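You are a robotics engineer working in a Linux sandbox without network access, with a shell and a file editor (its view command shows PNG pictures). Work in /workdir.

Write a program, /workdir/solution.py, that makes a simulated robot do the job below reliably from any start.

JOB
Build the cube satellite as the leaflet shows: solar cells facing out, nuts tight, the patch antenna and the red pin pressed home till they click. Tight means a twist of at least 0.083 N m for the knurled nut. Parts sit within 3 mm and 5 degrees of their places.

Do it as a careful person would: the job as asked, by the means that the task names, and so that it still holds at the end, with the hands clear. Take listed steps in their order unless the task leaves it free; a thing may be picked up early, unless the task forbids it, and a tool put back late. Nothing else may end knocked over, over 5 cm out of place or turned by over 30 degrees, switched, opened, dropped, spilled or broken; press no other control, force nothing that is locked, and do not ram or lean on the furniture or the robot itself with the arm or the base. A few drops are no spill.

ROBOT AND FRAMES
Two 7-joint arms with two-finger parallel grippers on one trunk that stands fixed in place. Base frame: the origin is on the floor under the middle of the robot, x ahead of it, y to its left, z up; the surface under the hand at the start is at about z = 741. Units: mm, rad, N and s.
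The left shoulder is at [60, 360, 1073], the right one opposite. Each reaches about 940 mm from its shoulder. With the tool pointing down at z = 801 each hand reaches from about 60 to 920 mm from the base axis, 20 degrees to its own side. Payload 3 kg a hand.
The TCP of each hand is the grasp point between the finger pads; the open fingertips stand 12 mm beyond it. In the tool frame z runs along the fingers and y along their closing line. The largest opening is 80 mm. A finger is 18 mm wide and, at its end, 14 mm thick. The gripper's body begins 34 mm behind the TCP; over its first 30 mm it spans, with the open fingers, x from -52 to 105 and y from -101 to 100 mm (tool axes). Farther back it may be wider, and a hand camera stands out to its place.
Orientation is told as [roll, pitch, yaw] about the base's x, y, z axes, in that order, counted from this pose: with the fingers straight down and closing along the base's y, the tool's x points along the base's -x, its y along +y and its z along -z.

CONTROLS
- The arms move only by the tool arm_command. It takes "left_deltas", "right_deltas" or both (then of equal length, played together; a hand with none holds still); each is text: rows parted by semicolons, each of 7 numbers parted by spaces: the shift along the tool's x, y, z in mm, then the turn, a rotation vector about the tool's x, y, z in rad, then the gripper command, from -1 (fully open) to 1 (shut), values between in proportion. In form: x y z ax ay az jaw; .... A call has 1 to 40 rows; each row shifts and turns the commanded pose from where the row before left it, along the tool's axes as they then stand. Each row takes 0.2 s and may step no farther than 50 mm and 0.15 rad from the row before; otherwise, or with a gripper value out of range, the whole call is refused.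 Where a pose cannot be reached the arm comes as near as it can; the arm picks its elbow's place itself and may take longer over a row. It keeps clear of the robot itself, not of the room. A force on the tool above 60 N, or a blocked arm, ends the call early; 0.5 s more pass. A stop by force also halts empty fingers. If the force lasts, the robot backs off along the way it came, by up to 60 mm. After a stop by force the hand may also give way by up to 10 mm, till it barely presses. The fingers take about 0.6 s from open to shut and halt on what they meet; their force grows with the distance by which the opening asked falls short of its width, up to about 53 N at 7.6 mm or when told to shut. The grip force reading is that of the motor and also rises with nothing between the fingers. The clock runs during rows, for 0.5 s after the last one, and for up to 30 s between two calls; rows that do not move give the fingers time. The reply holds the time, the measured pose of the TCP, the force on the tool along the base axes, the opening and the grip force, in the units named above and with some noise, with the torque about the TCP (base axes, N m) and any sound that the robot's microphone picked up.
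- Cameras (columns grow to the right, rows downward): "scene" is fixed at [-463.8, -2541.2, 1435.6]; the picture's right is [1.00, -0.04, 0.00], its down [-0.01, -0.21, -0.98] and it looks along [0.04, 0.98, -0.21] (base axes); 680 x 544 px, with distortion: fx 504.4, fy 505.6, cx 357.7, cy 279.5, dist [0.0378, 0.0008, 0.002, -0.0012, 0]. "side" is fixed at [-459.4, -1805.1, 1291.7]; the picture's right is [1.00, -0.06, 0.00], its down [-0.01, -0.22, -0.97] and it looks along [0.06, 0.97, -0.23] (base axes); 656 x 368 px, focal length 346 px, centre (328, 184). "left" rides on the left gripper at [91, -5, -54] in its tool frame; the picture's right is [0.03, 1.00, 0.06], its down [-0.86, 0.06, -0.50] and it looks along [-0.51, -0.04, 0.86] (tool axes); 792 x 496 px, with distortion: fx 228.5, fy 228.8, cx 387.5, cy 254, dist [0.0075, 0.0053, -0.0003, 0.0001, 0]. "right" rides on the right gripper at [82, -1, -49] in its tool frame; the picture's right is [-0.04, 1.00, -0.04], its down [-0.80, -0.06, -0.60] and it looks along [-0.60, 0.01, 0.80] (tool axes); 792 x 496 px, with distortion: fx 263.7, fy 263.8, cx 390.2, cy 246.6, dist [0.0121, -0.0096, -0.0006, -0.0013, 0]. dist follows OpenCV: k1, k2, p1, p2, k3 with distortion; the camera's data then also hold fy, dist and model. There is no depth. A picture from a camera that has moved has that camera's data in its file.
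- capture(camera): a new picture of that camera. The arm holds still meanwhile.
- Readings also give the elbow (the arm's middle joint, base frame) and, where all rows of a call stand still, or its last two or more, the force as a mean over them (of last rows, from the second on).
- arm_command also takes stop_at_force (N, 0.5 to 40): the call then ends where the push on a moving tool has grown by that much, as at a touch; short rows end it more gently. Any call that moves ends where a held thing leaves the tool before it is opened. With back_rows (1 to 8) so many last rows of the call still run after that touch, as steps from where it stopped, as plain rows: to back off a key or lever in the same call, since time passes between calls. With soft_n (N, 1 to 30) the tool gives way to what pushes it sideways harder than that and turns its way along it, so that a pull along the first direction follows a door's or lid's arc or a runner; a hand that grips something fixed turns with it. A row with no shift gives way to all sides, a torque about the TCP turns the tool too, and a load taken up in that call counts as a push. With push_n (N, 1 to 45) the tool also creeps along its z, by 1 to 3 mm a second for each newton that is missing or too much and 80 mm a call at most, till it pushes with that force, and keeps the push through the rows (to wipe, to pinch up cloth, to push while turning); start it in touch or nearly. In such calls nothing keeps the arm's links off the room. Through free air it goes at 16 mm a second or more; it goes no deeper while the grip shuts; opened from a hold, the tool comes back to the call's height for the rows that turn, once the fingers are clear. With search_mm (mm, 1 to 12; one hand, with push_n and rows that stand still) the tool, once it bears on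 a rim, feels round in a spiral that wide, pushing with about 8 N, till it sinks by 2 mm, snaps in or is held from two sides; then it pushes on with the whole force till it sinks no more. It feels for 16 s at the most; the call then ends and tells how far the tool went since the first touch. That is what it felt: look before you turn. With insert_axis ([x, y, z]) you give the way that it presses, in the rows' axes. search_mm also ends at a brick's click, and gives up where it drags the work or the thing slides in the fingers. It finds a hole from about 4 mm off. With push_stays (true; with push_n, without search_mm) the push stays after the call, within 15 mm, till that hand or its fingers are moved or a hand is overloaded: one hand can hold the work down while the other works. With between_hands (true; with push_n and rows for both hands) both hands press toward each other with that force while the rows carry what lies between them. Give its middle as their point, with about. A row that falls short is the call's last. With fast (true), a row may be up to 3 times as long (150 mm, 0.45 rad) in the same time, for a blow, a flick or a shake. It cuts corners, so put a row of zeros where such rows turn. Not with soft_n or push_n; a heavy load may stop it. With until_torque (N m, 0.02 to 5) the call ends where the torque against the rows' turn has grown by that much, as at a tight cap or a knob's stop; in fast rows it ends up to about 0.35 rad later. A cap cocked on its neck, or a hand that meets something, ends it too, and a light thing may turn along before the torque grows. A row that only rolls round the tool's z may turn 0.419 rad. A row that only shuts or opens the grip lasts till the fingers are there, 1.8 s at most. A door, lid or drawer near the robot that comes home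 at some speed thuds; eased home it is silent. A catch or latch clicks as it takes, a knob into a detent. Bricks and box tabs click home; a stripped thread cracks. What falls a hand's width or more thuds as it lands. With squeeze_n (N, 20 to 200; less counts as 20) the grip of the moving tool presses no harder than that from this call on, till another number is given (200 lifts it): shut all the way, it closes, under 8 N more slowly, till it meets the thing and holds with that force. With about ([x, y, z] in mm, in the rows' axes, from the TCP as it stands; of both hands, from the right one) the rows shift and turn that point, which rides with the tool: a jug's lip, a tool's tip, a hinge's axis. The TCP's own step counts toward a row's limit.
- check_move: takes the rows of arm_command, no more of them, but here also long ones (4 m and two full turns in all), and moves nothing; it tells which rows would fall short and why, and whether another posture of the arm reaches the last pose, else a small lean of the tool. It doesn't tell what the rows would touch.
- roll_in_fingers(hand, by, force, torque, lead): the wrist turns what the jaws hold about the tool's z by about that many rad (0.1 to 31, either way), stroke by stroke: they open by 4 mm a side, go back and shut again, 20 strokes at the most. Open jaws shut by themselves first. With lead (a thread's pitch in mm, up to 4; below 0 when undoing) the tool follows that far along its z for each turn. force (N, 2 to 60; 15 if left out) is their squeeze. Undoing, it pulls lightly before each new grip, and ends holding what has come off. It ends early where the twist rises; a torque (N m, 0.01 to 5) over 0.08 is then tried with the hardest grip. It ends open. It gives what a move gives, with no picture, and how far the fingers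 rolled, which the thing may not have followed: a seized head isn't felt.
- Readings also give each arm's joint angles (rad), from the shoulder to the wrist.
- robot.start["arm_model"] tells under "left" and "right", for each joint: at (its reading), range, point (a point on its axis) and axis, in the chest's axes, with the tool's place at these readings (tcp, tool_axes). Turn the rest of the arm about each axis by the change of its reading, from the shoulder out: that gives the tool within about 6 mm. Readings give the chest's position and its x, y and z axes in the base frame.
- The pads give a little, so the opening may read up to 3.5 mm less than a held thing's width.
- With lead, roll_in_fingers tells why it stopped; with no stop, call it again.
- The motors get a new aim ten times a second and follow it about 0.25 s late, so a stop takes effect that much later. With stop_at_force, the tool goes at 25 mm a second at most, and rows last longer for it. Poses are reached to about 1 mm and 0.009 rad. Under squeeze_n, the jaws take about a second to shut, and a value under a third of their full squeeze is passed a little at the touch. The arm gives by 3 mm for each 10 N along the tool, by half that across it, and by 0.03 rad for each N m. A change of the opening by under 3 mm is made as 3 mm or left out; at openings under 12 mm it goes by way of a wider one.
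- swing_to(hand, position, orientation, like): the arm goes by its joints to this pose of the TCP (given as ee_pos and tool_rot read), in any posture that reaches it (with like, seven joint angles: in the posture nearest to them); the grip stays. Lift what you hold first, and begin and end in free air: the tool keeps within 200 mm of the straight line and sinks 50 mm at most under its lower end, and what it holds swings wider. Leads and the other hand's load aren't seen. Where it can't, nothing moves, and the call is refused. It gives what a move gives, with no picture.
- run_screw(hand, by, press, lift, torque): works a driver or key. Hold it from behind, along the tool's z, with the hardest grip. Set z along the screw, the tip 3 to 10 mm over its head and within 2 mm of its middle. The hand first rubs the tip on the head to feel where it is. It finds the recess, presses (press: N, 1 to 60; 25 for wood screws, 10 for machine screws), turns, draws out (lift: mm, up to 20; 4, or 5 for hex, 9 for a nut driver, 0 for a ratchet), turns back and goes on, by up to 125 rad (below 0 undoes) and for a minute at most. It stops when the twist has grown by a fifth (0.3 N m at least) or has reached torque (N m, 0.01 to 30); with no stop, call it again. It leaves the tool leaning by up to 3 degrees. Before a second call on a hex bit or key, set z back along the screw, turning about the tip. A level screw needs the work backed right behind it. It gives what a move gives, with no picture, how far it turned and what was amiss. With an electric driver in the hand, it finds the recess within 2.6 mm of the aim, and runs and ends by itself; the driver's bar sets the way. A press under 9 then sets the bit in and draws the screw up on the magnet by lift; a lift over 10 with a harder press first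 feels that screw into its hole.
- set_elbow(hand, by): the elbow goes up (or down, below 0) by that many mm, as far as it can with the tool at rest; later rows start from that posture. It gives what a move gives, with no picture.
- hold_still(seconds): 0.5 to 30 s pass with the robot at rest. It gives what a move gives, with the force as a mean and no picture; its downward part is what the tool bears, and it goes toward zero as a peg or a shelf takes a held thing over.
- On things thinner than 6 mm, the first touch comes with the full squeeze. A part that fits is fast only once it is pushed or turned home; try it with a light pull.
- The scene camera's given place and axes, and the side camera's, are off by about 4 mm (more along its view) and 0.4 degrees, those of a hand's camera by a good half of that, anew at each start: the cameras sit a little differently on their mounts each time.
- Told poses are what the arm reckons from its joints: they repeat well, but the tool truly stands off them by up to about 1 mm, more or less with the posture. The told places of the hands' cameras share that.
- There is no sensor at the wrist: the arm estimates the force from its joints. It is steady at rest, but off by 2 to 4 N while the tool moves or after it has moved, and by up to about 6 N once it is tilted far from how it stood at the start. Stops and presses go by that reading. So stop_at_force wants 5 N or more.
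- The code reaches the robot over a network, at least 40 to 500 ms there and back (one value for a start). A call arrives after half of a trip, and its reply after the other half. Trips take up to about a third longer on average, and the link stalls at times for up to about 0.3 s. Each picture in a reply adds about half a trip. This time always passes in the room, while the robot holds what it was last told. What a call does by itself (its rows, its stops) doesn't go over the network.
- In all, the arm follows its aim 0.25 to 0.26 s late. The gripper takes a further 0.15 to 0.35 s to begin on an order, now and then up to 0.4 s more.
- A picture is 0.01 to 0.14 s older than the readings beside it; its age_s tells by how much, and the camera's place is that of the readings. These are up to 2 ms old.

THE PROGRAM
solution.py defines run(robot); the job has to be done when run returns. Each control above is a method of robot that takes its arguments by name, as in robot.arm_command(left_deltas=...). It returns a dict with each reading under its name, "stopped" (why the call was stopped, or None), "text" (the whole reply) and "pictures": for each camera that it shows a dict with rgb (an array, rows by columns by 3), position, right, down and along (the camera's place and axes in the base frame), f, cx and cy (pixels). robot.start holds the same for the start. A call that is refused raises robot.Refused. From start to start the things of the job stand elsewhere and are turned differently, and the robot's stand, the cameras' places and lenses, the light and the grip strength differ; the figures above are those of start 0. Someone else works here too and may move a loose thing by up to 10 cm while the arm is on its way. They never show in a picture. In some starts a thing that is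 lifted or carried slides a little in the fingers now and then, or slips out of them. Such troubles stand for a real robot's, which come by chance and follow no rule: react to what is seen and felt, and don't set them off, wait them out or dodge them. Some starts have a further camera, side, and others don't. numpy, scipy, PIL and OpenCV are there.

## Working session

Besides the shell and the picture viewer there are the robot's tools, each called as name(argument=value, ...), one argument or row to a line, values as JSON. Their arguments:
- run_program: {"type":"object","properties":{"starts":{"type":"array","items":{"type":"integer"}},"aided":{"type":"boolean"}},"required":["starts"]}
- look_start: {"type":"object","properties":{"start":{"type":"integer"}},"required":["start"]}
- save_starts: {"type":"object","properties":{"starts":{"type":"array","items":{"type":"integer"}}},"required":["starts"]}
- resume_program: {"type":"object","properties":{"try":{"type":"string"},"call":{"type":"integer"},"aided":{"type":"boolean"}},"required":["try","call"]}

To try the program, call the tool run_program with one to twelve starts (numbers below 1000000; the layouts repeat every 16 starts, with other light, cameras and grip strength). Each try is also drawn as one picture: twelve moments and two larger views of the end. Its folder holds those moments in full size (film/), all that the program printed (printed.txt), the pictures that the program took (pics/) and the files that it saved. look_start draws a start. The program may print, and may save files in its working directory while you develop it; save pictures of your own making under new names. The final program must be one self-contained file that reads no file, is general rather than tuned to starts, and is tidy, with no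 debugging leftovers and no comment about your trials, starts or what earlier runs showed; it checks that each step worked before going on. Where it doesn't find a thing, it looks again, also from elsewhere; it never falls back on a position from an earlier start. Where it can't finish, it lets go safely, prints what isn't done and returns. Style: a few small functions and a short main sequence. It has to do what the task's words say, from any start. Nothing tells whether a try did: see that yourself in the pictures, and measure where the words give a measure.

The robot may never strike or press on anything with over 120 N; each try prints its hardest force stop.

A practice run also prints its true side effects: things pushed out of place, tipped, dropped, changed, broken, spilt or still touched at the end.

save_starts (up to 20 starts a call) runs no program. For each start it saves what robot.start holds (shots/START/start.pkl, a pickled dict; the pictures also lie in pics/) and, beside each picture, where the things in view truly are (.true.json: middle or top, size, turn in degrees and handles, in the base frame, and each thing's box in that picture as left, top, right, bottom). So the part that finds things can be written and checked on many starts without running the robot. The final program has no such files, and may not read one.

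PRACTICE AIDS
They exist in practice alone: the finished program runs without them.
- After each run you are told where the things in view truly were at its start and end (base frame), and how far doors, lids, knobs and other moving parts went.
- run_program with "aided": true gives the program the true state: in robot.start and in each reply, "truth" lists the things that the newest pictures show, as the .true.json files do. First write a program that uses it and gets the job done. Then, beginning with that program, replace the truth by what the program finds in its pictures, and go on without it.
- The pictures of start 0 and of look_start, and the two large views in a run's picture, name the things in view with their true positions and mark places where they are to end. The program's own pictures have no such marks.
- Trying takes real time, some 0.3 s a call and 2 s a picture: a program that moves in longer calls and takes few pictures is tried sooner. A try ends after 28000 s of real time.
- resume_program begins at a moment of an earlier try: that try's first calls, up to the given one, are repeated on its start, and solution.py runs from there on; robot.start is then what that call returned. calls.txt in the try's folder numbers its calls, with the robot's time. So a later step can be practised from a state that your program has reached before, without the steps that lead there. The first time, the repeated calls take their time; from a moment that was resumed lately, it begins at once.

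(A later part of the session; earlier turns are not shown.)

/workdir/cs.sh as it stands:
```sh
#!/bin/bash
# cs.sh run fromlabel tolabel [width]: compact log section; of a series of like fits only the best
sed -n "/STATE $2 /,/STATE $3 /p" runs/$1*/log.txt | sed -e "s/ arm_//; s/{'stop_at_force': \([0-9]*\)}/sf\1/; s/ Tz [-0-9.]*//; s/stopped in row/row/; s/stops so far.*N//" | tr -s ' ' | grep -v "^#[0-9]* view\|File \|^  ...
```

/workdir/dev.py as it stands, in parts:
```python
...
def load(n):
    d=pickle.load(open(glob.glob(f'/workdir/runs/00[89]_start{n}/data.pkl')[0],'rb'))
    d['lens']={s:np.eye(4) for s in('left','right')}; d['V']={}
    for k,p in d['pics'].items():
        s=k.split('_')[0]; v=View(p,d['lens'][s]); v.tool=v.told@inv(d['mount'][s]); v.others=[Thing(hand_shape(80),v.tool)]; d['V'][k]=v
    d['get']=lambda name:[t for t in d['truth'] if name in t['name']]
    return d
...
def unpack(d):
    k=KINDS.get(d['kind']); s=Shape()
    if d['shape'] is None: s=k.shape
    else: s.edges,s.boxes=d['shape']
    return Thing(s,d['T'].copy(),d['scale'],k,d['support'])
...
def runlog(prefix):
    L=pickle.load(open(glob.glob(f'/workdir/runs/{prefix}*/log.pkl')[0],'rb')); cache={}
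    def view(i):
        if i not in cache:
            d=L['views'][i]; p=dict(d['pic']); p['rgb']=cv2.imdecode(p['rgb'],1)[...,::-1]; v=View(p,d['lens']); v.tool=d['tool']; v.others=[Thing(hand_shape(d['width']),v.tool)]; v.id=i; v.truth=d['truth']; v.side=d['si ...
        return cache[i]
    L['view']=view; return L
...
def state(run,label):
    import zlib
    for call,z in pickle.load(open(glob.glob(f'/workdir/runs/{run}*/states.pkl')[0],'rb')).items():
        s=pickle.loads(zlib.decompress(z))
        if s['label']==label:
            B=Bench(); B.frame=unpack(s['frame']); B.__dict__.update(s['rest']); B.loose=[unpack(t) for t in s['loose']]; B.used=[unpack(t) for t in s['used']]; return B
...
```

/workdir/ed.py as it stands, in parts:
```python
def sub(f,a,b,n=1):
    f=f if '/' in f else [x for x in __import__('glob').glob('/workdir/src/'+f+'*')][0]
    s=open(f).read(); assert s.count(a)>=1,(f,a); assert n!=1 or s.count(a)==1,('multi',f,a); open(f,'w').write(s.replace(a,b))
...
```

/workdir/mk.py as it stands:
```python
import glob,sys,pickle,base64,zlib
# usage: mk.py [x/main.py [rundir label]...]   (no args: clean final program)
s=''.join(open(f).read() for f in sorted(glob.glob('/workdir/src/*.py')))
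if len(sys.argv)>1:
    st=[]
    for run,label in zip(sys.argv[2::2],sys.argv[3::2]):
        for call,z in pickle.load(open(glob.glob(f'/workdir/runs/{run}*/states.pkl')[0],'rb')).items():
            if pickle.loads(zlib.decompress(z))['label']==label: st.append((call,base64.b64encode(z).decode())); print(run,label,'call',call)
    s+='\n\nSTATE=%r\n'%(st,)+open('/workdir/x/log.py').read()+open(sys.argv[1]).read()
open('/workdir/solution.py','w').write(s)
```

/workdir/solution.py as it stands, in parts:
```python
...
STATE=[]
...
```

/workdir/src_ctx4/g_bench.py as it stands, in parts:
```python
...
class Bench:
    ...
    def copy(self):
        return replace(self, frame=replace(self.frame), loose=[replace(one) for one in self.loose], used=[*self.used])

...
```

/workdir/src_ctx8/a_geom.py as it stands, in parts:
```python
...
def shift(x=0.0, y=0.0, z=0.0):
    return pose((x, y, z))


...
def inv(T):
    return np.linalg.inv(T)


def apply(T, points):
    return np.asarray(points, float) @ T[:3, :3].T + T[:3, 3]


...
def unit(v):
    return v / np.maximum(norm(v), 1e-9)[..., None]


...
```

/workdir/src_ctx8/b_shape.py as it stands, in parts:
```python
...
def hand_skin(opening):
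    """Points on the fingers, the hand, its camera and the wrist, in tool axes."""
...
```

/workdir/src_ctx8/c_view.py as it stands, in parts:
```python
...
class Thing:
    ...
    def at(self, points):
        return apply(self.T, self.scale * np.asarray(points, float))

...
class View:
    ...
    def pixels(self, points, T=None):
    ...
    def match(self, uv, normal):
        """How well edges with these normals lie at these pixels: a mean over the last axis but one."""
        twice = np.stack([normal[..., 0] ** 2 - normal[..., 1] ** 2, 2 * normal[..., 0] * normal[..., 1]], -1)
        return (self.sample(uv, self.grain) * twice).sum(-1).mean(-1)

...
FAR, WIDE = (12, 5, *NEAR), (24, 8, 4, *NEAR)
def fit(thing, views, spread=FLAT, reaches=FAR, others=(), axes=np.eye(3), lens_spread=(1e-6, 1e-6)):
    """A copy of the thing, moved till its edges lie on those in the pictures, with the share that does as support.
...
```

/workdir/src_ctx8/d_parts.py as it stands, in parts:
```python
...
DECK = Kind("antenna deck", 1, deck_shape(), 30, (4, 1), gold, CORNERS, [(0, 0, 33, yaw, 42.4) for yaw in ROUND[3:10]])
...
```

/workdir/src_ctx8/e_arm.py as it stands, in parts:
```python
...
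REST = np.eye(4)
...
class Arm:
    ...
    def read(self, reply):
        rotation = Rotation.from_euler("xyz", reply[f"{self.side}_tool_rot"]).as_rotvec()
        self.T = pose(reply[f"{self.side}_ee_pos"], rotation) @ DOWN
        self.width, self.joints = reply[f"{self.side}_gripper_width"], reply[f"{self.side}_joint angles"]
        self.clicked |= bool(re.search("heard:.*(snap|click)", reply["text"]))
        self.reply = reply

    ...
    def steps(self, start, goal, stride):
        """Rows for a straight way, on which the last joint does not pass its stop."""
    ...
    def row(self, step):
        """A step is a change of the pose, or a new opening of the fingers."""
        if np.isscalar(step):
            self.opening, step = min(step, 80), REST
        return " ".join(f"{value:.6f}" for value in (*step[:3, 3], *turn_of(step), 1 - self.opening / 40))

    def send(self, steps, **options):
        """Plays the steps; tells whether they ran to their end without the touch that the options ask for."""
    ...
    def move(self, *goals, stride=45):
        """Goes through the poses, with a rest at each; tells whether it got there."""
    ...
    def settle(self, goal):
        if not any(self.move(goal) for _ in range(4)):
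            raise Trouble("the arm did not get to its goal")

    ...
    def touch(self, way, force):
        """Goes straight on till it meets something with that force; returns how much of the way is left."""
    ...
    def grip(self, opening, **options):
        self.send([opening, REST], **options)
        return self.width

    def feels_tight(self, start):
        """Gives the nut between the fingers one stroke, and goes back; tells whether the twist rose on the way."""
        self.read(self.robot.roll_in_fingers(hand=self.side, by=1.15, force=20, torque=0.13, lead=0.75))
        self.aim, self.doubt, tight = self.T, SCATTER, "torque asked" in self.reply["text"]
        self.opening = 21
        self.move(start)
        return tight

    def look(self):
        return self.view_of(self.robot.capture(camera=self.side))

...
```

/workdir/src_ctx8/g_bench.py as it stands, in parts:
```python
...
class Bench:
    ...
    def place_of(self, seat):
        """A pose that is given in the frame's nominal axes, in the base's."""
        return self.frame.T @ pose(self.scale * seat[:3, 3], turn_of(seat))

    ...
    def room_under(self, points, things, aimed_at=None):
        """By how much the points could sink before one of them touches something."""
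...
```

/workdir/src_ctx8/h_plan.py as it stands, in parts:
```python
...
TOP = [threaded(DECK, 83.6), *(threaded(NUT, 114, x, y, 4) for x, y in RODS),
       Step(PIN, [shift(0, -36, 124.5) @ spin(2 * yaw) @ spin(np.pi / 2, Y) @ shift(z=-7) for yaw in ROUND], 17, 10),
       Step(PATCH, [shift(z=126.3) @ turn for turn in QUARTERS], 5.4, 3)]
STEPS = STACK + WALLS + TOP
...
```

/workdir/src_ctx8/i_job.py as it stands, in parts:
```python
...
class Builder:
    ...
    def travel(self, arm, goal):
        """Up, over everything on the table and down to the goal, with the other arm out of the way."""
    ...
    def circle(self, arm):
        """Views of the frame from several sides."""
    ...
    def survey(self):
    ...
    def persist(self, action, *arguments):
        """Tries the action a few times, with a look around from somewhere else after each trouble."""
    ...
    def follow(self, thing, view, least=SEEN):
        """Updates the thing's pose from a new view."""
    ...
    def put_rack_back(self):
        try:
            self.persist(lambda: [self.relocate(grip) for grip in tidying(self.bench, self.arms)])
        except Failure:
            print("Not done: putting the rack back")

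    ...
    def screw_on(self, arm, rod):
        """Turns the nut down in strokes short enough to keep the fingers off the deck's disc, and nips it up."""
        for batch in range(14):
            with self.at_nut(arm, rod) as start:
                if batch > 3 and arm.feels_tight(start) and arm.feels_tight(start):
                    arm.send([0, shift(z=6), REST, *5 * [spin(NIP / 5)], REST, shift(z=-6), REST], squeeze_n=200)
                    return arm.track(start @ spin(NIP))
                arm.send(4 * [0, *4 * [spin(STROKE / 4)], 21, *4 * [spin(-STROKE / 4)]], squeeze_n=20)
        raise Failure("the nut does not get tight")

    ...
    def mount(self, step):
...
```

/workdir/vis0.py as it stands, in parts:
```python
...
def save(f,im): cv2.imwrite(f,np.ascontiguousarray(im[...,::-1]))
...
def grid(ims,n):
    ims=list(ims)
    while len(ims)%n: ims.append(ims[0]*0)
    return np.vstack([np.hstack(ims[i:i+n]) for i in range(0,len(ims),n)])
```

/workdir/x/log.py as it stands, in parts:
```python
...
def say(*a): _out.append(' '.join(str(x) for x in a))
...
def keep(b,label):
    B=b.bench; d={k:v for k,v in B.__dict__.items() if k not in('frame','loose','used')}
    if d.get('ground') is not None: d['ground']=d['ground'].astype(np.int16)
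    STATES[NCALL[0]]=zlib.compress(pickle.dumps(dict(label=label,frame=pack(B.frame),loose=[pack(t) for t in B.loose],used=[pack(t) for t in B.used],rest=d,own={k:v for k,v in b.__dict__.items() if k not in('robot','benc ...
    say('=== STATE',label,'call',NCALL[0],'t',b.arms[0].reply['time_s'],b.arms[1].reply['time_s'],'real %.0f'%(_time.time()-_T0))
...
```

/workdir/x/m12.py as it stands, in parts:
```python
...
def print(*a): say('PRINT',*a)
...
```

View /workdir/v/t.png

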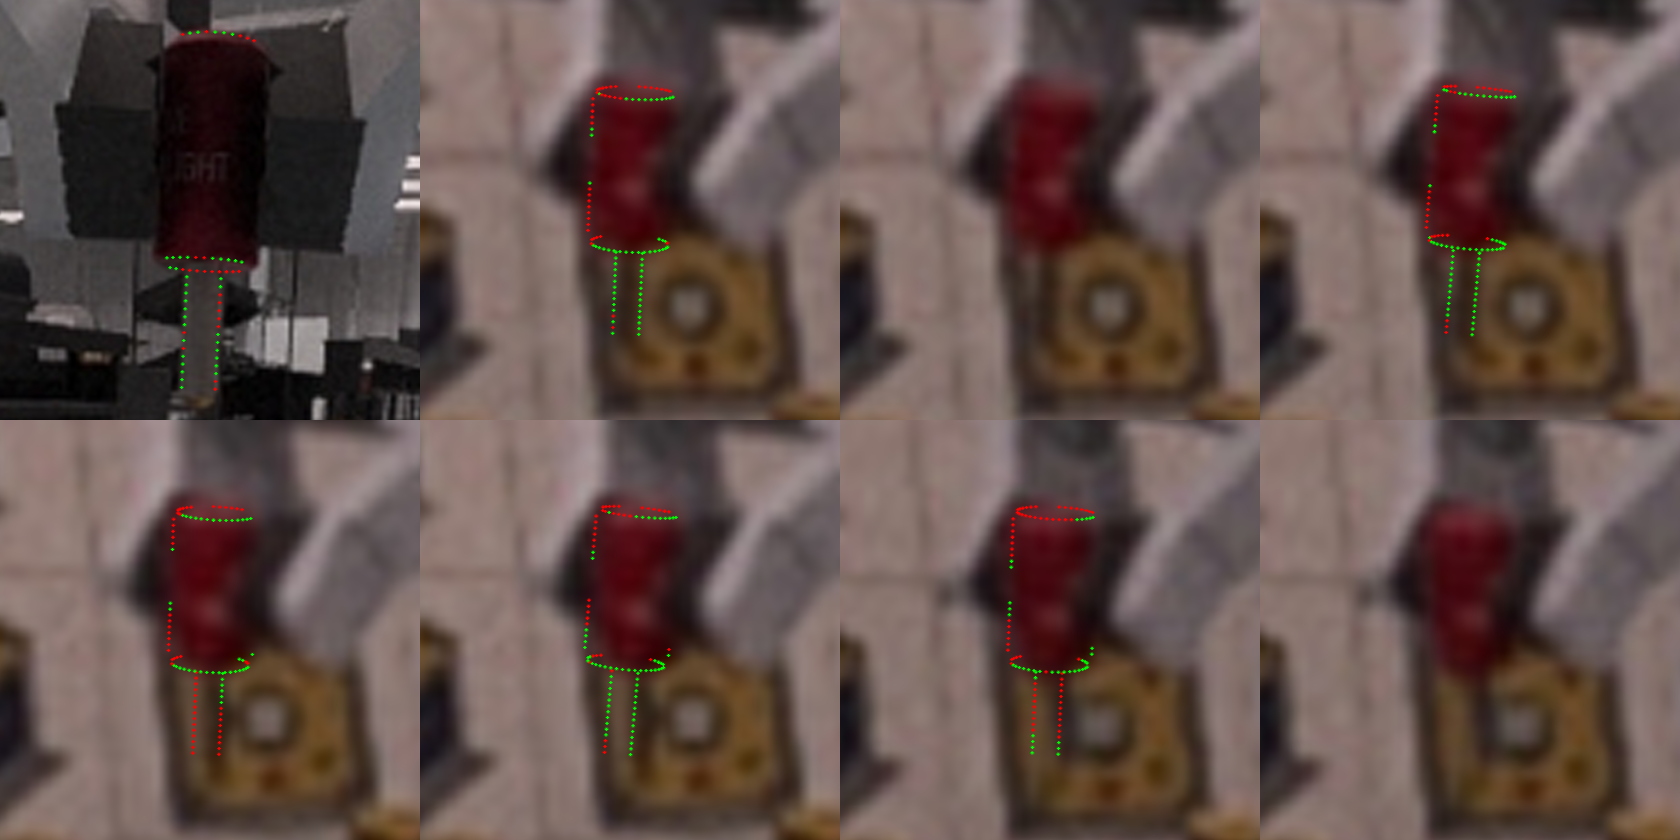

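```bash
cd /workdir && export OMP_NUM_THREADS=1 && cat dev.py | head -80; for s in 53 56; do ./cs.sh 034_start$s step15 step16 130 | tail -22; done
```

```text
import glob,pickle,json,sys,os
for _f in sorted(glob.glob('/workdir/src/*.py')): exec(compile(open(_f).read(),_f,'exec'))
np.set_printoptions(suppress=True,precision=3,linewidth=200)
from vis0 import loadp,save,grid
def told_tool(r,side):
    T=shift(*r[side+'_ee_pos']); T[:3,:3]=Rotation.from_euler('xyz',r[side+'_tool_rot']).as_matrix(); return T@DOWN
def mount_of(start,side):
    return inv(told_tool(start,side))@View(start['pictures'][side],np.eye(4)).told
def mkview(f,lens,mount,opening=80):
    v=View(loadp(f),lens); v.others=[Thing(hand_shape(opening),v.told@inv(mount))]; return v
def overlay(v,things,z=3,size=None,marks=True):
    uvs=[v.outline(t,[o for o in things if o is not t]) for t in things]
    al=np.vstack([u[1] for u in uvs])
    if len(al)==0: return np.zeros((size or 100,size or 100,3),np.uint8)
    c=(al.min(0)+al.max(0))/2; h=(al.max(0)-al.min(0)).max()/2+8
    if size: z=size/(2*h)
    n=int(round(2*h*z)); M=np.array([[-z,0,(c[0]+h)*z],[0,-z,(c[1]+h)*z]])
    im=cv2.warpAffine(np.ascontiguousarray(v.rgb),M,(size or n,size or n),flags=cv2.INTER_CUBIC)
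    for _,uv,nr in uvs:
        if not len(uv) or not marks: continue
        o,w=v.edges_near(uv,nr,1.5)
        for p,a,b in zip(uv@M[:,:2].T+M[:,2],o,w):
            cv2.circle(im,(int(p[0]*8),int(p[1]*8)),8,(0,255,0) if abs(a)<.8 and b>.4 else (255,0,0),-1,cv2.LINE_AA,3)
    return im
def ortho(v,T,xs,ys,z,res,gridmm=10):
    u,w=np.meshgrid(np.arange(xs[0],xs[1],1/res),np.arange(ys[1],ys[0],-1/res))
    uv=v.pixels(apply(T,np.stack([u,w,u*0+z],-1))).astype(np.float32)
    im=cv2.remap(np.ascontiguousarray(v.rgb),uv[...,0],uv[...,1],cv2.INTER_CUBIC)
    if gridmm:
        for x in np.arange(np.ceil(xs[0]/gridmm)*gridmm,xs[1],gridmm):
            for y in np.arange(np.ceil(ys[0]/gridmm)*gridmm,ys[1],gridmm):
                cv2.drawMarker(im,(int(round((x-xs[0])*res)),int(round((ys[1]-y)*res))),(255,0,0) if x or y else (255,255,0),0,4)
    return im
def load(n):
    d=pickle.load(open(glob.glob(f'/workdir/runs/00[89]_start{n}/data.pkl')[0],'rb'))
    d['lens']={s:np.eye(4) for s in('left','right')}; d['V']={}
    for k,p in d['pics'].items():
        s=k.split('_')[0]; v=View(p,d['lens'][s]); v.tool=v.told@inv(d['mount'][s]); v.others=[Thing(hand_shape(80),v.tool)]; d['V'][k]=v
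    d['get']=lambda name:[t for t in d['truth'] if name in t['name']]
    return d
STARTS=[17,18,19,20,21,22,23,24,25,27,28,29,30,31]
def tpose(t): return shift(*t['centre'][:2],t['foot_top_z'][0])@spin(np.radians(t['yaw']))
KINDS={k.name:k for k in(FRAME,PANEL,*LOOSE_KINDS)}
def pack(t): return dict(kind=t.kind.name if t.kind else None,T=t.T.copy(),scale=t.scale,support=t.support,shape=None if t.kind and t.shape is t.kind.shape else(t.shape.edges,t.shape.boxes))
def unpack(d):
    k=KINDS.get(d['kind']); s=Shape()
    if d['shape'] is None: s=k.shape
    else: s.edges,s.boxes=d['shape']
    return Thing(s,d['T'].copy(),d['scale'],k,d['support'])
def fake_arms():
    out=[]
    for side,sg in(('left',1),('right',-1)):
        a=Arm.__new__(Arm); a.side,a.sign,a.shoulder=side,sg,np.array([60,360.*sg,1073]); out.append(a)
    return out
def cached_bench(n):
    s=pickle.load(open('/workdir/benches.pkl','rb'))[n]; B=Bench(); B.bare,B.mat=s['bare'],s['mat']; B.frame=unpack(s['frame']); B.table=B.frame.T[2,3]; B.frame.shape=frame_shape(); B.loose=[unpack(t) for t in s['loose']]; B.map_trays(); B.rack.shape=rack_shape(0); B.rack_home=B.rack.T; return B
def runlog(prefix):
    L=pickle.load(open(glob.glob(f'/workdir/runs/{prefix}*/log.pkl')[0],'rb')); cache={}
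    def view(i):
        if i not in cache:
            d=L['views'][i]; p=dict(d['pic']); p['rgb']=cv2.imdecode(p['rgb'],1)[...,::-1]; v=View(p,d['lens']); v.tool=d['tool']; v.others=[Thing(hand_shape(d['width']),v.tool)]; v.id=i; v.truth=d['truth']; v.side=d['side']; v.call=d['call']; cache[i]=v
        return cache[i]
    L['view']=view; return L
def crop(v,point,r,size=380):
    c=v.pixels(np.array([point],float))[0]; h=r*v.focal[0]/norm(v.T[:3,3]-point); z=size/2/h
    return cv2.warpAffine(np.ascontiguousarray(v.rgb),np.array([[-z,0,(c[0]+h)*z],[0,-z,(c[1]+h)*z]]),(size,size),flags=cv2.INTER_CUBIC)
def fk(side,q,n=0):
    m=pickle.load(open(f'/workdir/shots/{n}/start.pkl','rb'))['arm_model'][side]; T=shift(z=1073); out=[]
    for a,a0,p,ax in zip(q,m['at'],m['point'],m['axis']):
        out.append((apply(T,p),T[:3,:3]@ax)); T=T@shift(*p)@spin(a-a0,unit(np.array(ax)))@shift(*-np.array(p))
    return out,apply(T,m['tcp'])
def state(run,label):
    import zlib
    for call,z in pickle.load(open(glob.glob(f'/workdir/runs/{run}*/states.pkl')[0],'rb')).items():
        s=pickle.loads(zlib.decompress(z))
        if s['label']==label:
            B=Bench(); B.frame=unpack(s['frame']); B.__dict__.update(s['rest']); B.loose=[unpack(t) for t in s['loose']]; B.used=[unpack(t) for t in s['used']]; return B
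def why(B,A,st,p,n=10):
    goals=[B.place_of(seat) for seat in st.seats if all(norm((seat-q.T)[:3,3])>1 for q in B.used)]
    print(p.kind.name,p.T[:3,3].round(),round(np.degrees(yaw_of(p.T))),shoulder_distances(A,p.T[None]).T.round(),'frame',B.frame.T[:2,3].round(),shoulder_distances(A,np.array(goals[:1])).T.round())
 fit 721 firm red pin [113] sup 0.33 at [616.7 64.4 908.64] 28.5 moved [-0.09 -0.03 -0.05] [ 0.04 -0.01 -0.05]
 fit 723 follow frame [113] sup 0.57 at [649.59 63.24 749.67] -80.5 moved [ 0.01 -0.01 -0. ] [ 0. -0. 0.08]
#632 l [494.9 234.3 992.7] F [ 0.2 -1. 0.9] w 79.7 0.0 q-0.3,-0.4 
#634 l [ 419.4 479.7 1079.8] F [ 1.1 -1.3 -2.2] w 79.7 0.0 q-0.5,-0.0 
 fit 724 watch frame [114] sup 0.54 at [649.59 63.24 749.67] -80.5 moved [0. 0. 0.] [ 0. -0. -0.]
 fit 725 firm red pin [113, 114] sup 0.56 at [616.52 64.02 908.61] 53.1 moved [-0.06 -0.07 0.36] [ 0.22 -0.05 -0.24]
 fit 728 best_slid red pin [113, 114] sup 0.58 at [616.71 64.44 907.92] -106.6 moved [-0.54 -0.04 -0.93] [ 0.01 0.37 -0.12]
#635 r [611.1 47. 908.4] F [-0.5 -1.7 0.6] w 12.0 61.9 q0.6,0.7 
#636 r sf12 [611.2 48.2 889.1] F [-1.2 -0.4 3.5] w 12.0 61.5 q0.7,0.7 
#637 r [611.3 47.2 888.2] F [-0.9 -0.8 2. ] w 21.8 0.1 q0.7,0.7 
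#638 r [610.9 47.9 938.1] F [-0.1 -0.9 -0.2] w 21.8 0.1 q0.5,0.7 
#639 r [611.1 47.6 938. ] F [ 0.4 -0.9 1.3] w 80.0 0.1 q0.5,0.7 
#640 r [614.8 57.5 964.5] F [-1.3 -1.5 0.9] w 0.0 42.9 q0.5,-0.0 
#641 r [614.8 57.5 964.5] F [-1.3 -1.4 0.9] w 0.0 43.7 q0.5,-0.0 
#642 r sf8 [614.9 56.9 909.9] F [-1.8 -0.5 0.4] w 0.0 43.7 q0.6,-0.0 row 2 (right hand): FORCE
#643 r sf15 [614.4 57.2 908.1] F [-2.4 -1.5 1.2] w 0.0 43.5 q0.6,-0.0 heard: snap | row 1 (right hand): FORCE
#644 r [614.7 57.5 912.3] F [-2.8 -2.5 -0.7] w 0.0 43.3 q0.6,-0.0 
#645 r [614.8 57.5 910.8] F [-0.9 -0.3 0.8] w 0.0 43.0 q0.6,-0.0 
#646 r [614.5 57.2 963.8] F [ 0.2 -2.2 1.5] w 0.0 43.5 q0.5,-0.0 
#647 r [614.6 57.3 963.8] F [ 0.2 -2.2 1.5] w 79.8 0.1 q0.5,-0.0 
 true satellite frame [650.0, 63.0, 812.0] -81.0 0 [750.0, 875.0]
=== STATE step16 call 647 t 1747.6 1771.1 real 3061
#668 l [ 499.7 216.9 1009.8] F [ 0.6 1.2 -0.8] w 80.2 0.1 q-0.5,0.9 
#670 l [ 418.8 479.5 1080.6] F [ 0.9 0. -1.5] w 80.2 0.0 q-0.7,0.7 
 fit 840 watch frame [118] sup 0.64 at [657.72 54.49 740.33] 32.2 moved [-0. 0. -0.] [ 0. -0. -0.]
 fit 841 firm red pin [117, 118] sup 0.66 at [680.17 31.14 900.21] 93.5 moved [-0.38 -0.63 -0.33] [ 0.21 -0.02 -0.21]
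 fit 842 best_slid red pin [117, 118] sup 0.73 at [680.18 31.31 900.63] 67.3 moved [ 0.33 -0.69 0.4 ] [ 0.22 -1.16 -0.21]
#671 r [672.1 16.7 900.4] F [ 1.1 -0.9 3.9] w 12.5 52.0 q0.8,0.8 
#672 r sf12 [672.4 16.3 881.4] F [-2.6 0. 12. ] w 12.5 51.9 q0.9,0.8 
#673 r [672.4 16.3 881.3] F [-0.5 0.5 4.6] w 22.4 0.0 q0.9,0.8 
#674 r [672.2 16.6 927.9] F [ 0.7 -0.5 3.3] w 22.4 0.0 q0.8,0.8 
#675 r [672.1 16.6 927.8] F [ 0.8 -0.6 3.2] w 79.4 0.1 q0.8,0.8 
#676 r [ 672. 16.9 1000.3] F [ 0.5 -0.3 4. ] w 0.0 39.6 q0.7,1.0 
#677 r [ 420.5 -480.6 1079.3] F [0.8 1.3 3.5] w 0.0 39.8 q0.8,2.3 
#678 r swin {'position': [420.0, -480.0, 1080.0], 'orientation': [0.0, -2.220446049250313e-16, 0.0], 'like': [0.126, 0.105, 0.086,
#679 r [676.2 24.6 955.1] F [ 0.4 -1.3 1.3] w 0.0 39.8 q0.7,0.6 
#680 r [676.9 24.2 955.1] F [0.3 1.2 2.3] w 0.0 39.7 q0.7,0.6 
#681 r sf8 [676.8 25.3 899.6] F [ 0.8 -0.4 3.1] w 0.0 40.3 q0.8,0.5 row 2 (right hand): FORCE
#682 r sf15 [676.1 23.9 895.8] F [ 0.9 -1. 4.8] w 0.0 39.9 q0.8,0.5 heard: snap | row 1 (right hand): FORCE
#683 r [675.7 24.7 898.1] F [0.3 0.2 2.8] w 0.0 40.0 q0.8,0.5 
#684 r [676.6 24.5 955.3] F [ 2.2 -0.2 3. ] w 0.0 40.1 q0.7,0.5 
#685 r [676.6 24.5 955.3] F [ 2.2 -0.2 2.9] w 79.8 0.0 q0.7,0.5 
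 true satellite frame [658.0, 53.0, 803.0] 32.0 0 [740.0, 866.0]
=== STATE step16 call 685 t 1672.5 1704.9 real 3595
```

```bash
cd /workdir && export OMP_NUM_THREADS=1 && cat > w15.py <<'E'
from dev import *
L=runlog('034_start55'); B=state('034_start55','step15')
ims=[]
sock=B.frame.at([0,-36,119.5]); print('socket',sock,B.scale)
for i in (570,574,575,587,591,592,617):
    f=L['fits'][i]; t=unpack(f['thing']); print(i,t.at([20,0,7]).round(1),t.at([-20,0,7]).round(1))
for i in (108,109,110,111):
    v=L['view'](i); uv=v.pixels(sock+15*Z); r=70 if i%2==0 else 40
    im=cv2.getRectSubPix(v.rgb,(2*r,2*r),tuple(map(float,uv))); im=cv2.resize(im,(640,640),interpolation=cv2.INTER_CUBIC)
    im=np.clip(255*(im/255.)**0.7,0,255).astype(np.uint8)
    for p in (sock,): 
        q=(v.pixels(p)-uv+r)*320/r; cv2.circle(im,tuple(int(x) for x in q),3,(0,255,0),-1)
    ims.append(im[::-1,::-1]); print(v.tool.round(2))
save('v/t.png',grid(ims,2))
E
python3 w15.py
```

```text
socket [684.853 -41.997 850.545] 0.9392265815971427
570 [685.6 -41.9 872.5] [685.7 -41.9 910.1]
574 [685.9 -41.7 872.5] [685.9 -41.7 910.1]
575 [684.9 -40.1 873. ] [686.  -42.6 910.5]
587 [685.  -41.7 871.9] [685.  -41.7 909.5]
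591 [685.  -41.8 871.9] [684.9 -41.7 909.5]
592 [684.5 -38.8 872.4] [685.2 -41.2 909.9]
617 [685.  -42.4 872.7] [685.1 -42.4 910.3]
[[  0.25  -0.94  -0.25 689.05]
 [ -0.66  -0.35   0.66 -50.43]
 [ -0.71   0.    -0.71 902.61]
 [  0.     0.     0.     1.  ]]
[[ -0.68   0.47   0.57 460.  ]
 [  0.36   0.88  -0.3   82.35]
 [ -0.64   0.    -0.77 986.81]
 [  0.     0.     0.     1.  ]]
[[  0.27  -0.93  -0.23 688.37]
 [ -0.71  -0.36   0.61 -49.7 ]
 [ -0.65  -0.    -0.76 902.54]
 [  0.     0.     0.     1.  ]]
[[ -0.68   0.47   0.57 458.99]
 [  0.36   0.88  -0.3   83.35]
 [ -0.64   0.    -0.77 987.44]
 [  0.     0.     0.     1.  ]]
```

View /workdir/v/t.png

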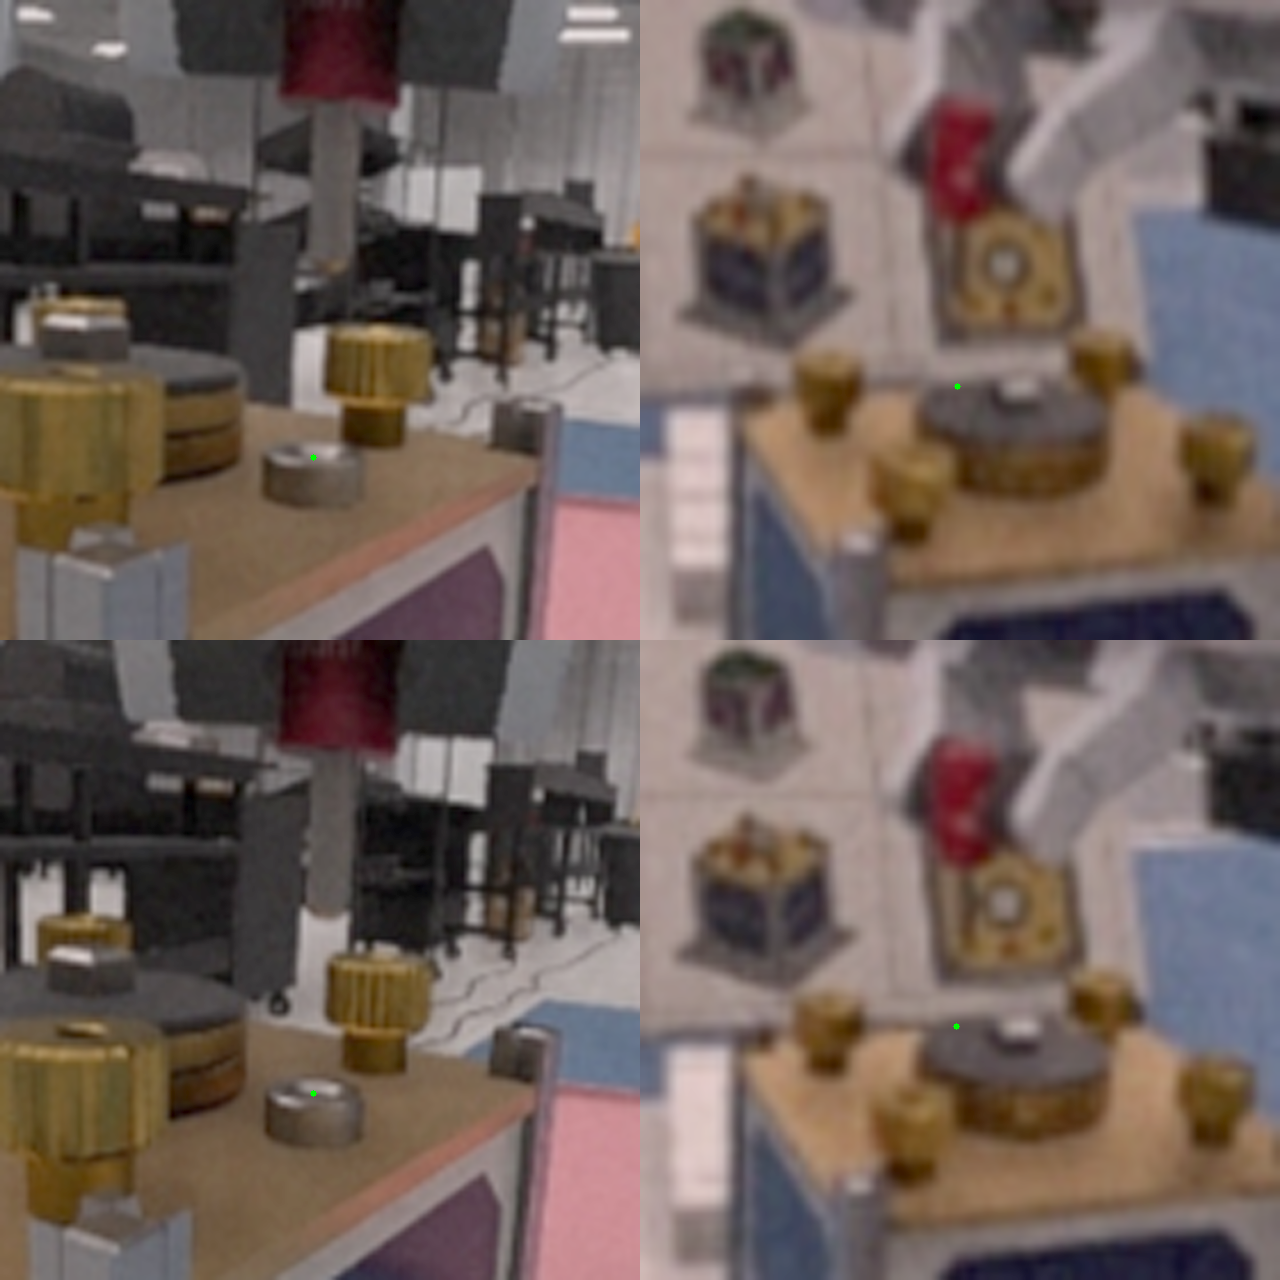

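```bash
cd /workdir && export OMP_NUM_THREADS=1 && cat > w16.py <<'E'
from dev import *
import re
run=sys.argv[1]
L=runlog(run); B=state(run,'step15')
sock=B.frame.at([0,-36,119.5]); print('socket',sock)
txt=open(glob.glob(f'runs/{run}*/log.txt')[0]).read(); txt=txt[txt.index('STATE step15'):]
txt=txt.split('STATE step16')[0]
held=None; pend=None; new=True
for l in txt.split('\n'):
    if "squeeze_n': 200" in l: new=True
    m=re.match(r'\s+fit (\d+) firm red pin \[(\d+)\]',l)
    if m:
        v=L['view'](int(m[2])); f=L['fits'][int(m[1])]
        if new: held=inv(v.tool)@f['thing']['T']; new=False; pend=None; print('new grip', 'cam',(inv(v.tool)@v.T)[:3,3])
        if pend is not None:
            T=v.tool.copy(); T[:3,3]=pend; tip=apply(T@held,B.scale*np.array([20,0,7])); a=unit(T[:3,2]*[1,1,0]); d=tip-sock
            print('tip along %.1f across %.1f z %.1f tilt %.0f room %.1f'%(d@a,d@np.cross(Z,a),d[2],np.degrees(np.arccos(-T[2,2])),B.room_under(apply(T,hand_skin(12)),[B.frame])))
    if "stop_at_force': 12" in l: pend=np.array(re.search(r'\[([^\]]*)\]',l)[1].split(),float)
E
python3 w16.py 034_start55
```

```text
socket [684.853 -41.997 850.545]
new grip cam [ 89.784  -1.247 -49.124]
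tip along -1.0 across -0.5 z -0.1 tilt 41 room 17.2
tip along -5.5 across 0.4 z 2.1 tilt 37 room 17.2
tip along -4.5 across 0.9 z 2.2 tilt 33 room 21.1
tip along -7.4 across -1.2 z 1.1 tilt 33 room 17.1
tip along -0.0 across -0.2 z -2.9 tilt 38 room 14.3
new grip cam [ 89.784  -1.247 -49.124]
tip along -0.8 across -0.6 z -2.7 tilt 40 room 15.1
tip along -1.6 across -1.0 z 0.0 tilt 40 room 17.7
tip along -0.7 across -0.4 z -3.0 tilt 40 room 14.9
tip along -0.5 across -0.0 z -3.0 tilt 45 room 10.4
tip along 0.5 across 0.0 z -0.3 tilt 45 room 15.9
new grip cam [ 89.784  -1.247 -49.124]
tip along -0.5 across -0.1 z -0.6 tilt 45 room 15.8
tip along -0.9 across -0.4 z -0.6 tilt 45 room 15.8
tip along 0.0 across -0.9 z 0.3 tilt 45 room 16.7
tip along -1.5 across -0.5 z -0.2 tilt 45 room 13.4
tip along -0.9 across -0.5 z -3.1 tilt 46 room 10.0
new grip cam [ 89.784  -1.247 -49.124]
tip along -1.1 across -0.9 z -3.6 tilt 45 room 10.9
tip along -1.3 across -0.8 z -3.5 tilt 45 room 11.0
tip along -0.7 across -0.6 z -1.3 tilt 45 room 13.0
tip along -1.3 across -0.7 z -3.4 tilt 45 room 10.9
tip along -1.1 across -0.7 z -3.5 tilt 45 room 10.8
new grip cam [ 89.784  -1.247 -49.124]
tip along -1.6 across -1.0 z -2.9 tilt 42 room 14.5
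tip along -1.2 across -0.9 z -0.1 tilt 42 room 17.3
tip along -0.9 across -0.8 z -0.3 tilt 42 room 17.1
tip along -1.4 across -0.9 z -0.6 tilt 42 room 17.0
tip along 2.0 across 0.2 z 1.9 tilt 46 room 17.9
new grip cam [ 89.784  -1.247 -49.124]
tip along -0.6 across -0.9 z -0.0 tilt 45 room 16.1
tip along 0.0 across -1.5 z 0.4 tilt 45 room 16.5
tip along -0.6 across -1.9 z 0.4 tilt 40 room 18.5
tip along -0.9 across -1.4 z -2.3 tilt 45 room 13.5
tip along -0.5 across -1.2 z -5.6 tilt 46 room 10.1
```

```bash
cd /workdir && export OMP_NUM_THREADS=1 && cat ed.py && python3 - <<'E'
from ed import *
sub('e_arm','def feels_tight(self, start):','def feels_tight(self, start, squeeze):')
sub('e_arm','by=1.15, force=20,','by=1.15, force=squeeze,')
sub('i_job','for batch in range(14):','for batch in range(13):')
sub('i_job','if batch > 3 and arm.feels_tight(start) and arm.feels_tight(start):','if batch > 3 and all(arm.feels_tight(start, 5 * batch) for _ in range(2)):')
E
cat > x/m13.py <<'E'
_print=print
def print(*a): say('PRINT',*a)
def pin_test(b):
    B=b.bench; step=TOP[5]; b.persist(b.fetch,step); arm=b.grip.arm; entry=B.scale*step.entry
    def tool_at(lift): return shift(z=lift)@B.place_of(b.seat)@inv(arm.load.T)
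    def depth(): return '%.1f'%(tool_at(entry)-arm.T)[2,3]
    b.travel(arm,tool_at(entry+20)); view=arm.look()
    seen=fit(replace(arm.load,T=view.tool@arm.load.T),[view],(1,1,0.3,0.005,0.005,0.02,1e-5),FAR[1:],axes=view.tool[:3,:3]); arm.load.T=inv(view.tool)@seen.T
    b.follow(B.frame,view,0.3); keep(b,'pin')
    for rep in range(3):
        arm.settle(tool_at(entry+8)); arm.touch(-19*Z,12); print('touch12 depth',depth()); arm.look(); arm.move(tool_at(entry+20))
    arm.settle(tool_at(entry+3))
    for d in range(-2,12):
        arm.move(tool_at(entry-d)); say('   depth',d,depth())
        if arm.reply[arm.side+'_wrist_force'][2]>25: break
    print('steps depth',depth()); arm.look(); arm.move(tool_at(entry+20)); b.follow(B.frame,arm.look(),0.3)
    for rep in range(2):
        arm.settle(tool_at(entry+8)); a=arm.aim; g=shift(z=-19)@a; ok=arm.send(arm.steps(a,g,1.2)+[REST],stop_at_force=12); arm.aim=g if ok else arm.T; print('slow12 depth',depth()); arm.move(tool_at(entry+20))
    for rep in range(2):
        arm.settle(tool_at(entry+8)); arm.touch(-19*Z,24); print('touch24 depth',depth()); arm.move(tool_at(entry+20))
    b.follow(B.frame,arm.look(),0.3)
    for off in (0*X,2.5*X,-2.5*Y):
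        arm.settle(shift(*off)@tool_at(entry+3))
        arm.read(b.robot.arm_command(**{arm.side+'_deltas':arm.row(REST)},push_n=10,search_mm=4,insert_axis=(-arm.aim[2,:3]).tolist())); arm.aim=arm.T; print('search',off,'depth',depth()); arm.look()
        arm.move(shift(z=25)@arm.aim); arm.move(tool_at(entry+20)); b.follow(B.frame,arm.look(),0.3)
def main(b):
    B=b.bench
    try:
        if not STATE: b.survey(); keep(b,'survey')
        if not B.used: b.persist(b.arrange); keep(b,'arranged')
        for i,step in list(enumerate(STEPS))[len(B.used):16]:
            if i==13 or B.scale>0.935: Builder.screw_on=lambda b,arm,step: None
            if step.kind is DECK: b.put_rack_back(); keep(b,'rack')
            b.mount(step); keep(b,'step%d'%i)
        pin_test(b)
    except (Trouble,Failure) as e: print('STOPPED',e); _print('STOPPED',e)
E
grep -h "^table" runs/034*/log.txt runs/029*/log.txt | cut -c1-50; python3 mk.py x/m13.py; for r in 029_start4{0,4,5} 030_start5{0,2} 034_start5{3,6}; do echo $r; ./cs.sh $r step15 step16 110 | grep -B1 -E "sf12"; done
```

```text
def sub(f,a,b,n=1):
    f=f if '/' in f else [x for x in __import__('glob').glob('/workdir/src/'+f+'*')][0]
    s=open(f).read(); assert s.count(a)>=1,(f,a); assert n!=1 or s.count(a)==1,('multi',f,a); open(f,'w').write(s.replace(a,b))
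def cut(f,a,b,new=''):
    f=f if '/' in f else [x for x in __import__('glob').glob('/workdir/src/'+f+'*')][0]
    s=open(f).read(); i=s.index(a); j=s.index(b,i+1) if b else len(s); open(f,'w').write(s[:i]+new+s[j:])
table 750.1255998979849 size 127.84691865328975 [a
table 748.958085276616 size 121.38381300599745 [ar
table 738.701387609108 size 122.09945560762854 [ar
table 740.3697961214081 size 128.01433147441998 [a
table 750.1380864990681 size 127.48584345476472 [a
table 750.0616465238907 size 120.71881542625042 [a
table 738.8240788104296 size 122.31519818674113 [a
table 739.6271216683886 size 128.54541559689028 [a
table 735.4337613152702 size 128.7372055238712 [ar
table 732.191339596902 size 128.92619022284822 [ar
table 749.7802998901707 size 129.66208283519012 [a
table 737.1575726207436 size 128.63750800166028 [a
table 732.6519899485301 size 125.92724396163257 [a
table 748.105978545428 size 125.78810272987447 [ar
table 744.9189206474416 size 126.390847414037 [arr
table 741.548970507725 size 127.16994669166608 [ar
029_start40
#402 r [647.5 62.9 899.2] F [ 0.1 -1.8 0.5] w 12.2 38.5 
#403 r sf12 [647.3 62.5 881.4] F [ 0.1 -1. 2.6] w 12.2 38.4 
029_start44
#381 r [663.5 95.1 898.3] F [0.1 3.1 0. ] w 12.5 33.5 
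#382 r sf12 [663.9 95.1 883.5] F [-0.8 3.2 9.1] w 12.5 34.4 
029_start45
#337 l [671.8 123.6 839.7] F [-2.4 0.7 -0.3] w 41.1 47.9 
#338 l sf12 [671.8 123.8 747.1] F [-1.8 1.3 1.4] w 41.1 47.5 
--
#354 r [662.8 -43.6 890.5] F [1.3 3.4 1.6] w 12.0 47.5 
#355 r sf12 [663.5 -44. 879.3] F [2.3 1.7 1.1] w 12.0 48.9 row 2 (right hand): FORCE
--
#361 r [663.4 -43.5 889.7] F [1. 3.4 0.1] w 12.0 47.5 
#362 r sf12 [663.5 -43.4 879.5] F [-0.3 1.8 1.9] w 12.0 47.8 row 2 (right hand): FORCE
--
#368 r [665.2 -46. 888.6] F [1.3 1.4 1.8] w 12.0 47.7 
#369 r sf12 [665.5 -45.3 875.1] F [-0.2 0.9 11.8] w 12.0 47.7 
030_start50
#480 l [653.2 -17.6 891.8] F [ 1.6 0.6 -1.3] w 11.9 45.9 q1.0,-1.0 
#481 l sf12 [653.2 -18.1 881.7] F [ 3.2 -0.9 -2.1] w 11.9 46.4 q1.0,-1.0 row 1 (left hand): FORCE
--
#487 l [652.5 -18.8 891.4] F [ 2.3 0.3 -0.2] w 11.9 45.9 q1.0,-1.0 
#488 l sf12 [652.8 -18.5 872. ] F [ 0. -0.5 5.5] w 11.9 45.9 q1.0,-1.0 
030_start52
#598 r [621.4 57. 884.2] F [-2.2 0. -0.9] w 11.5 56.7 q0.6,0.4 
#599 r sf12 [621.4 57.6 863. ] F [-4. 1.1 6.1] w 11.5 57.1 q0.7,0.5 
034_start53
#614 r [612.3 49.3 908.8] F [-0.1 -0.8 1.7] w 12.0 62.6 q0.6,0.7 
#615 r sf12 [611.9 48.4 898.3] F [-2. -1.3 2.2] w 12.0 62.2 q0.6,0.7 row 1 (right hand): FORCE
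--
#621 r [611. 48.7 908.4] F [-0.9 -0.4 3.3] w 12.0 62.2 q0.6,0.7 
#622 r sf12 [611.2 47.9 898.8] F [ 1.1 -0.5 0.5] w 12.0 62.1 q0.6,0.7 row 2 (right hand): FORCE
--
#628 r [611.9 49.8 908.6] F [-0.8 -0.4 1.7] w 12.0 61.5 q0.6,0.7 
#629 r sf12 [611.5 49.1 899. ] F [ 0. -0.9 2.5] w 12.0 61.9 q0.6,0.7 row 1 (right hand): FORCE
--
#635 r [611.1 47. 908.4] F [-0.5 -1.7 0.6] w 12.0 61.9 q0.6,0.7 
#636 r sf12 [611.2 48.2 889.1] F [-1.2 -0.4 3.5] w 12.0 61.5 q0.7,0.7 
034_start56
#664 r [672.3 16.7 900.3] F [-0.7 1.1 4.9] w 12.5 52.4 q0.9,0.8 
#665 r sf12 [672. 16.4 889.7] F [ 1.1 -2. 4.2] w 12.5 51.7 q0.9,0.8 row 1 (right hand): FORCE
--
#671 r [672.1 16.7 900.4] F [ 1.1 -0.9 3.9] w 12.5 52.0 q0.8,0.8 
#672 r sf12 [672.4 16.3 881.4] F [-2.6 0. 12. ] w 12.5 51.9 q0.9,0.8 
```

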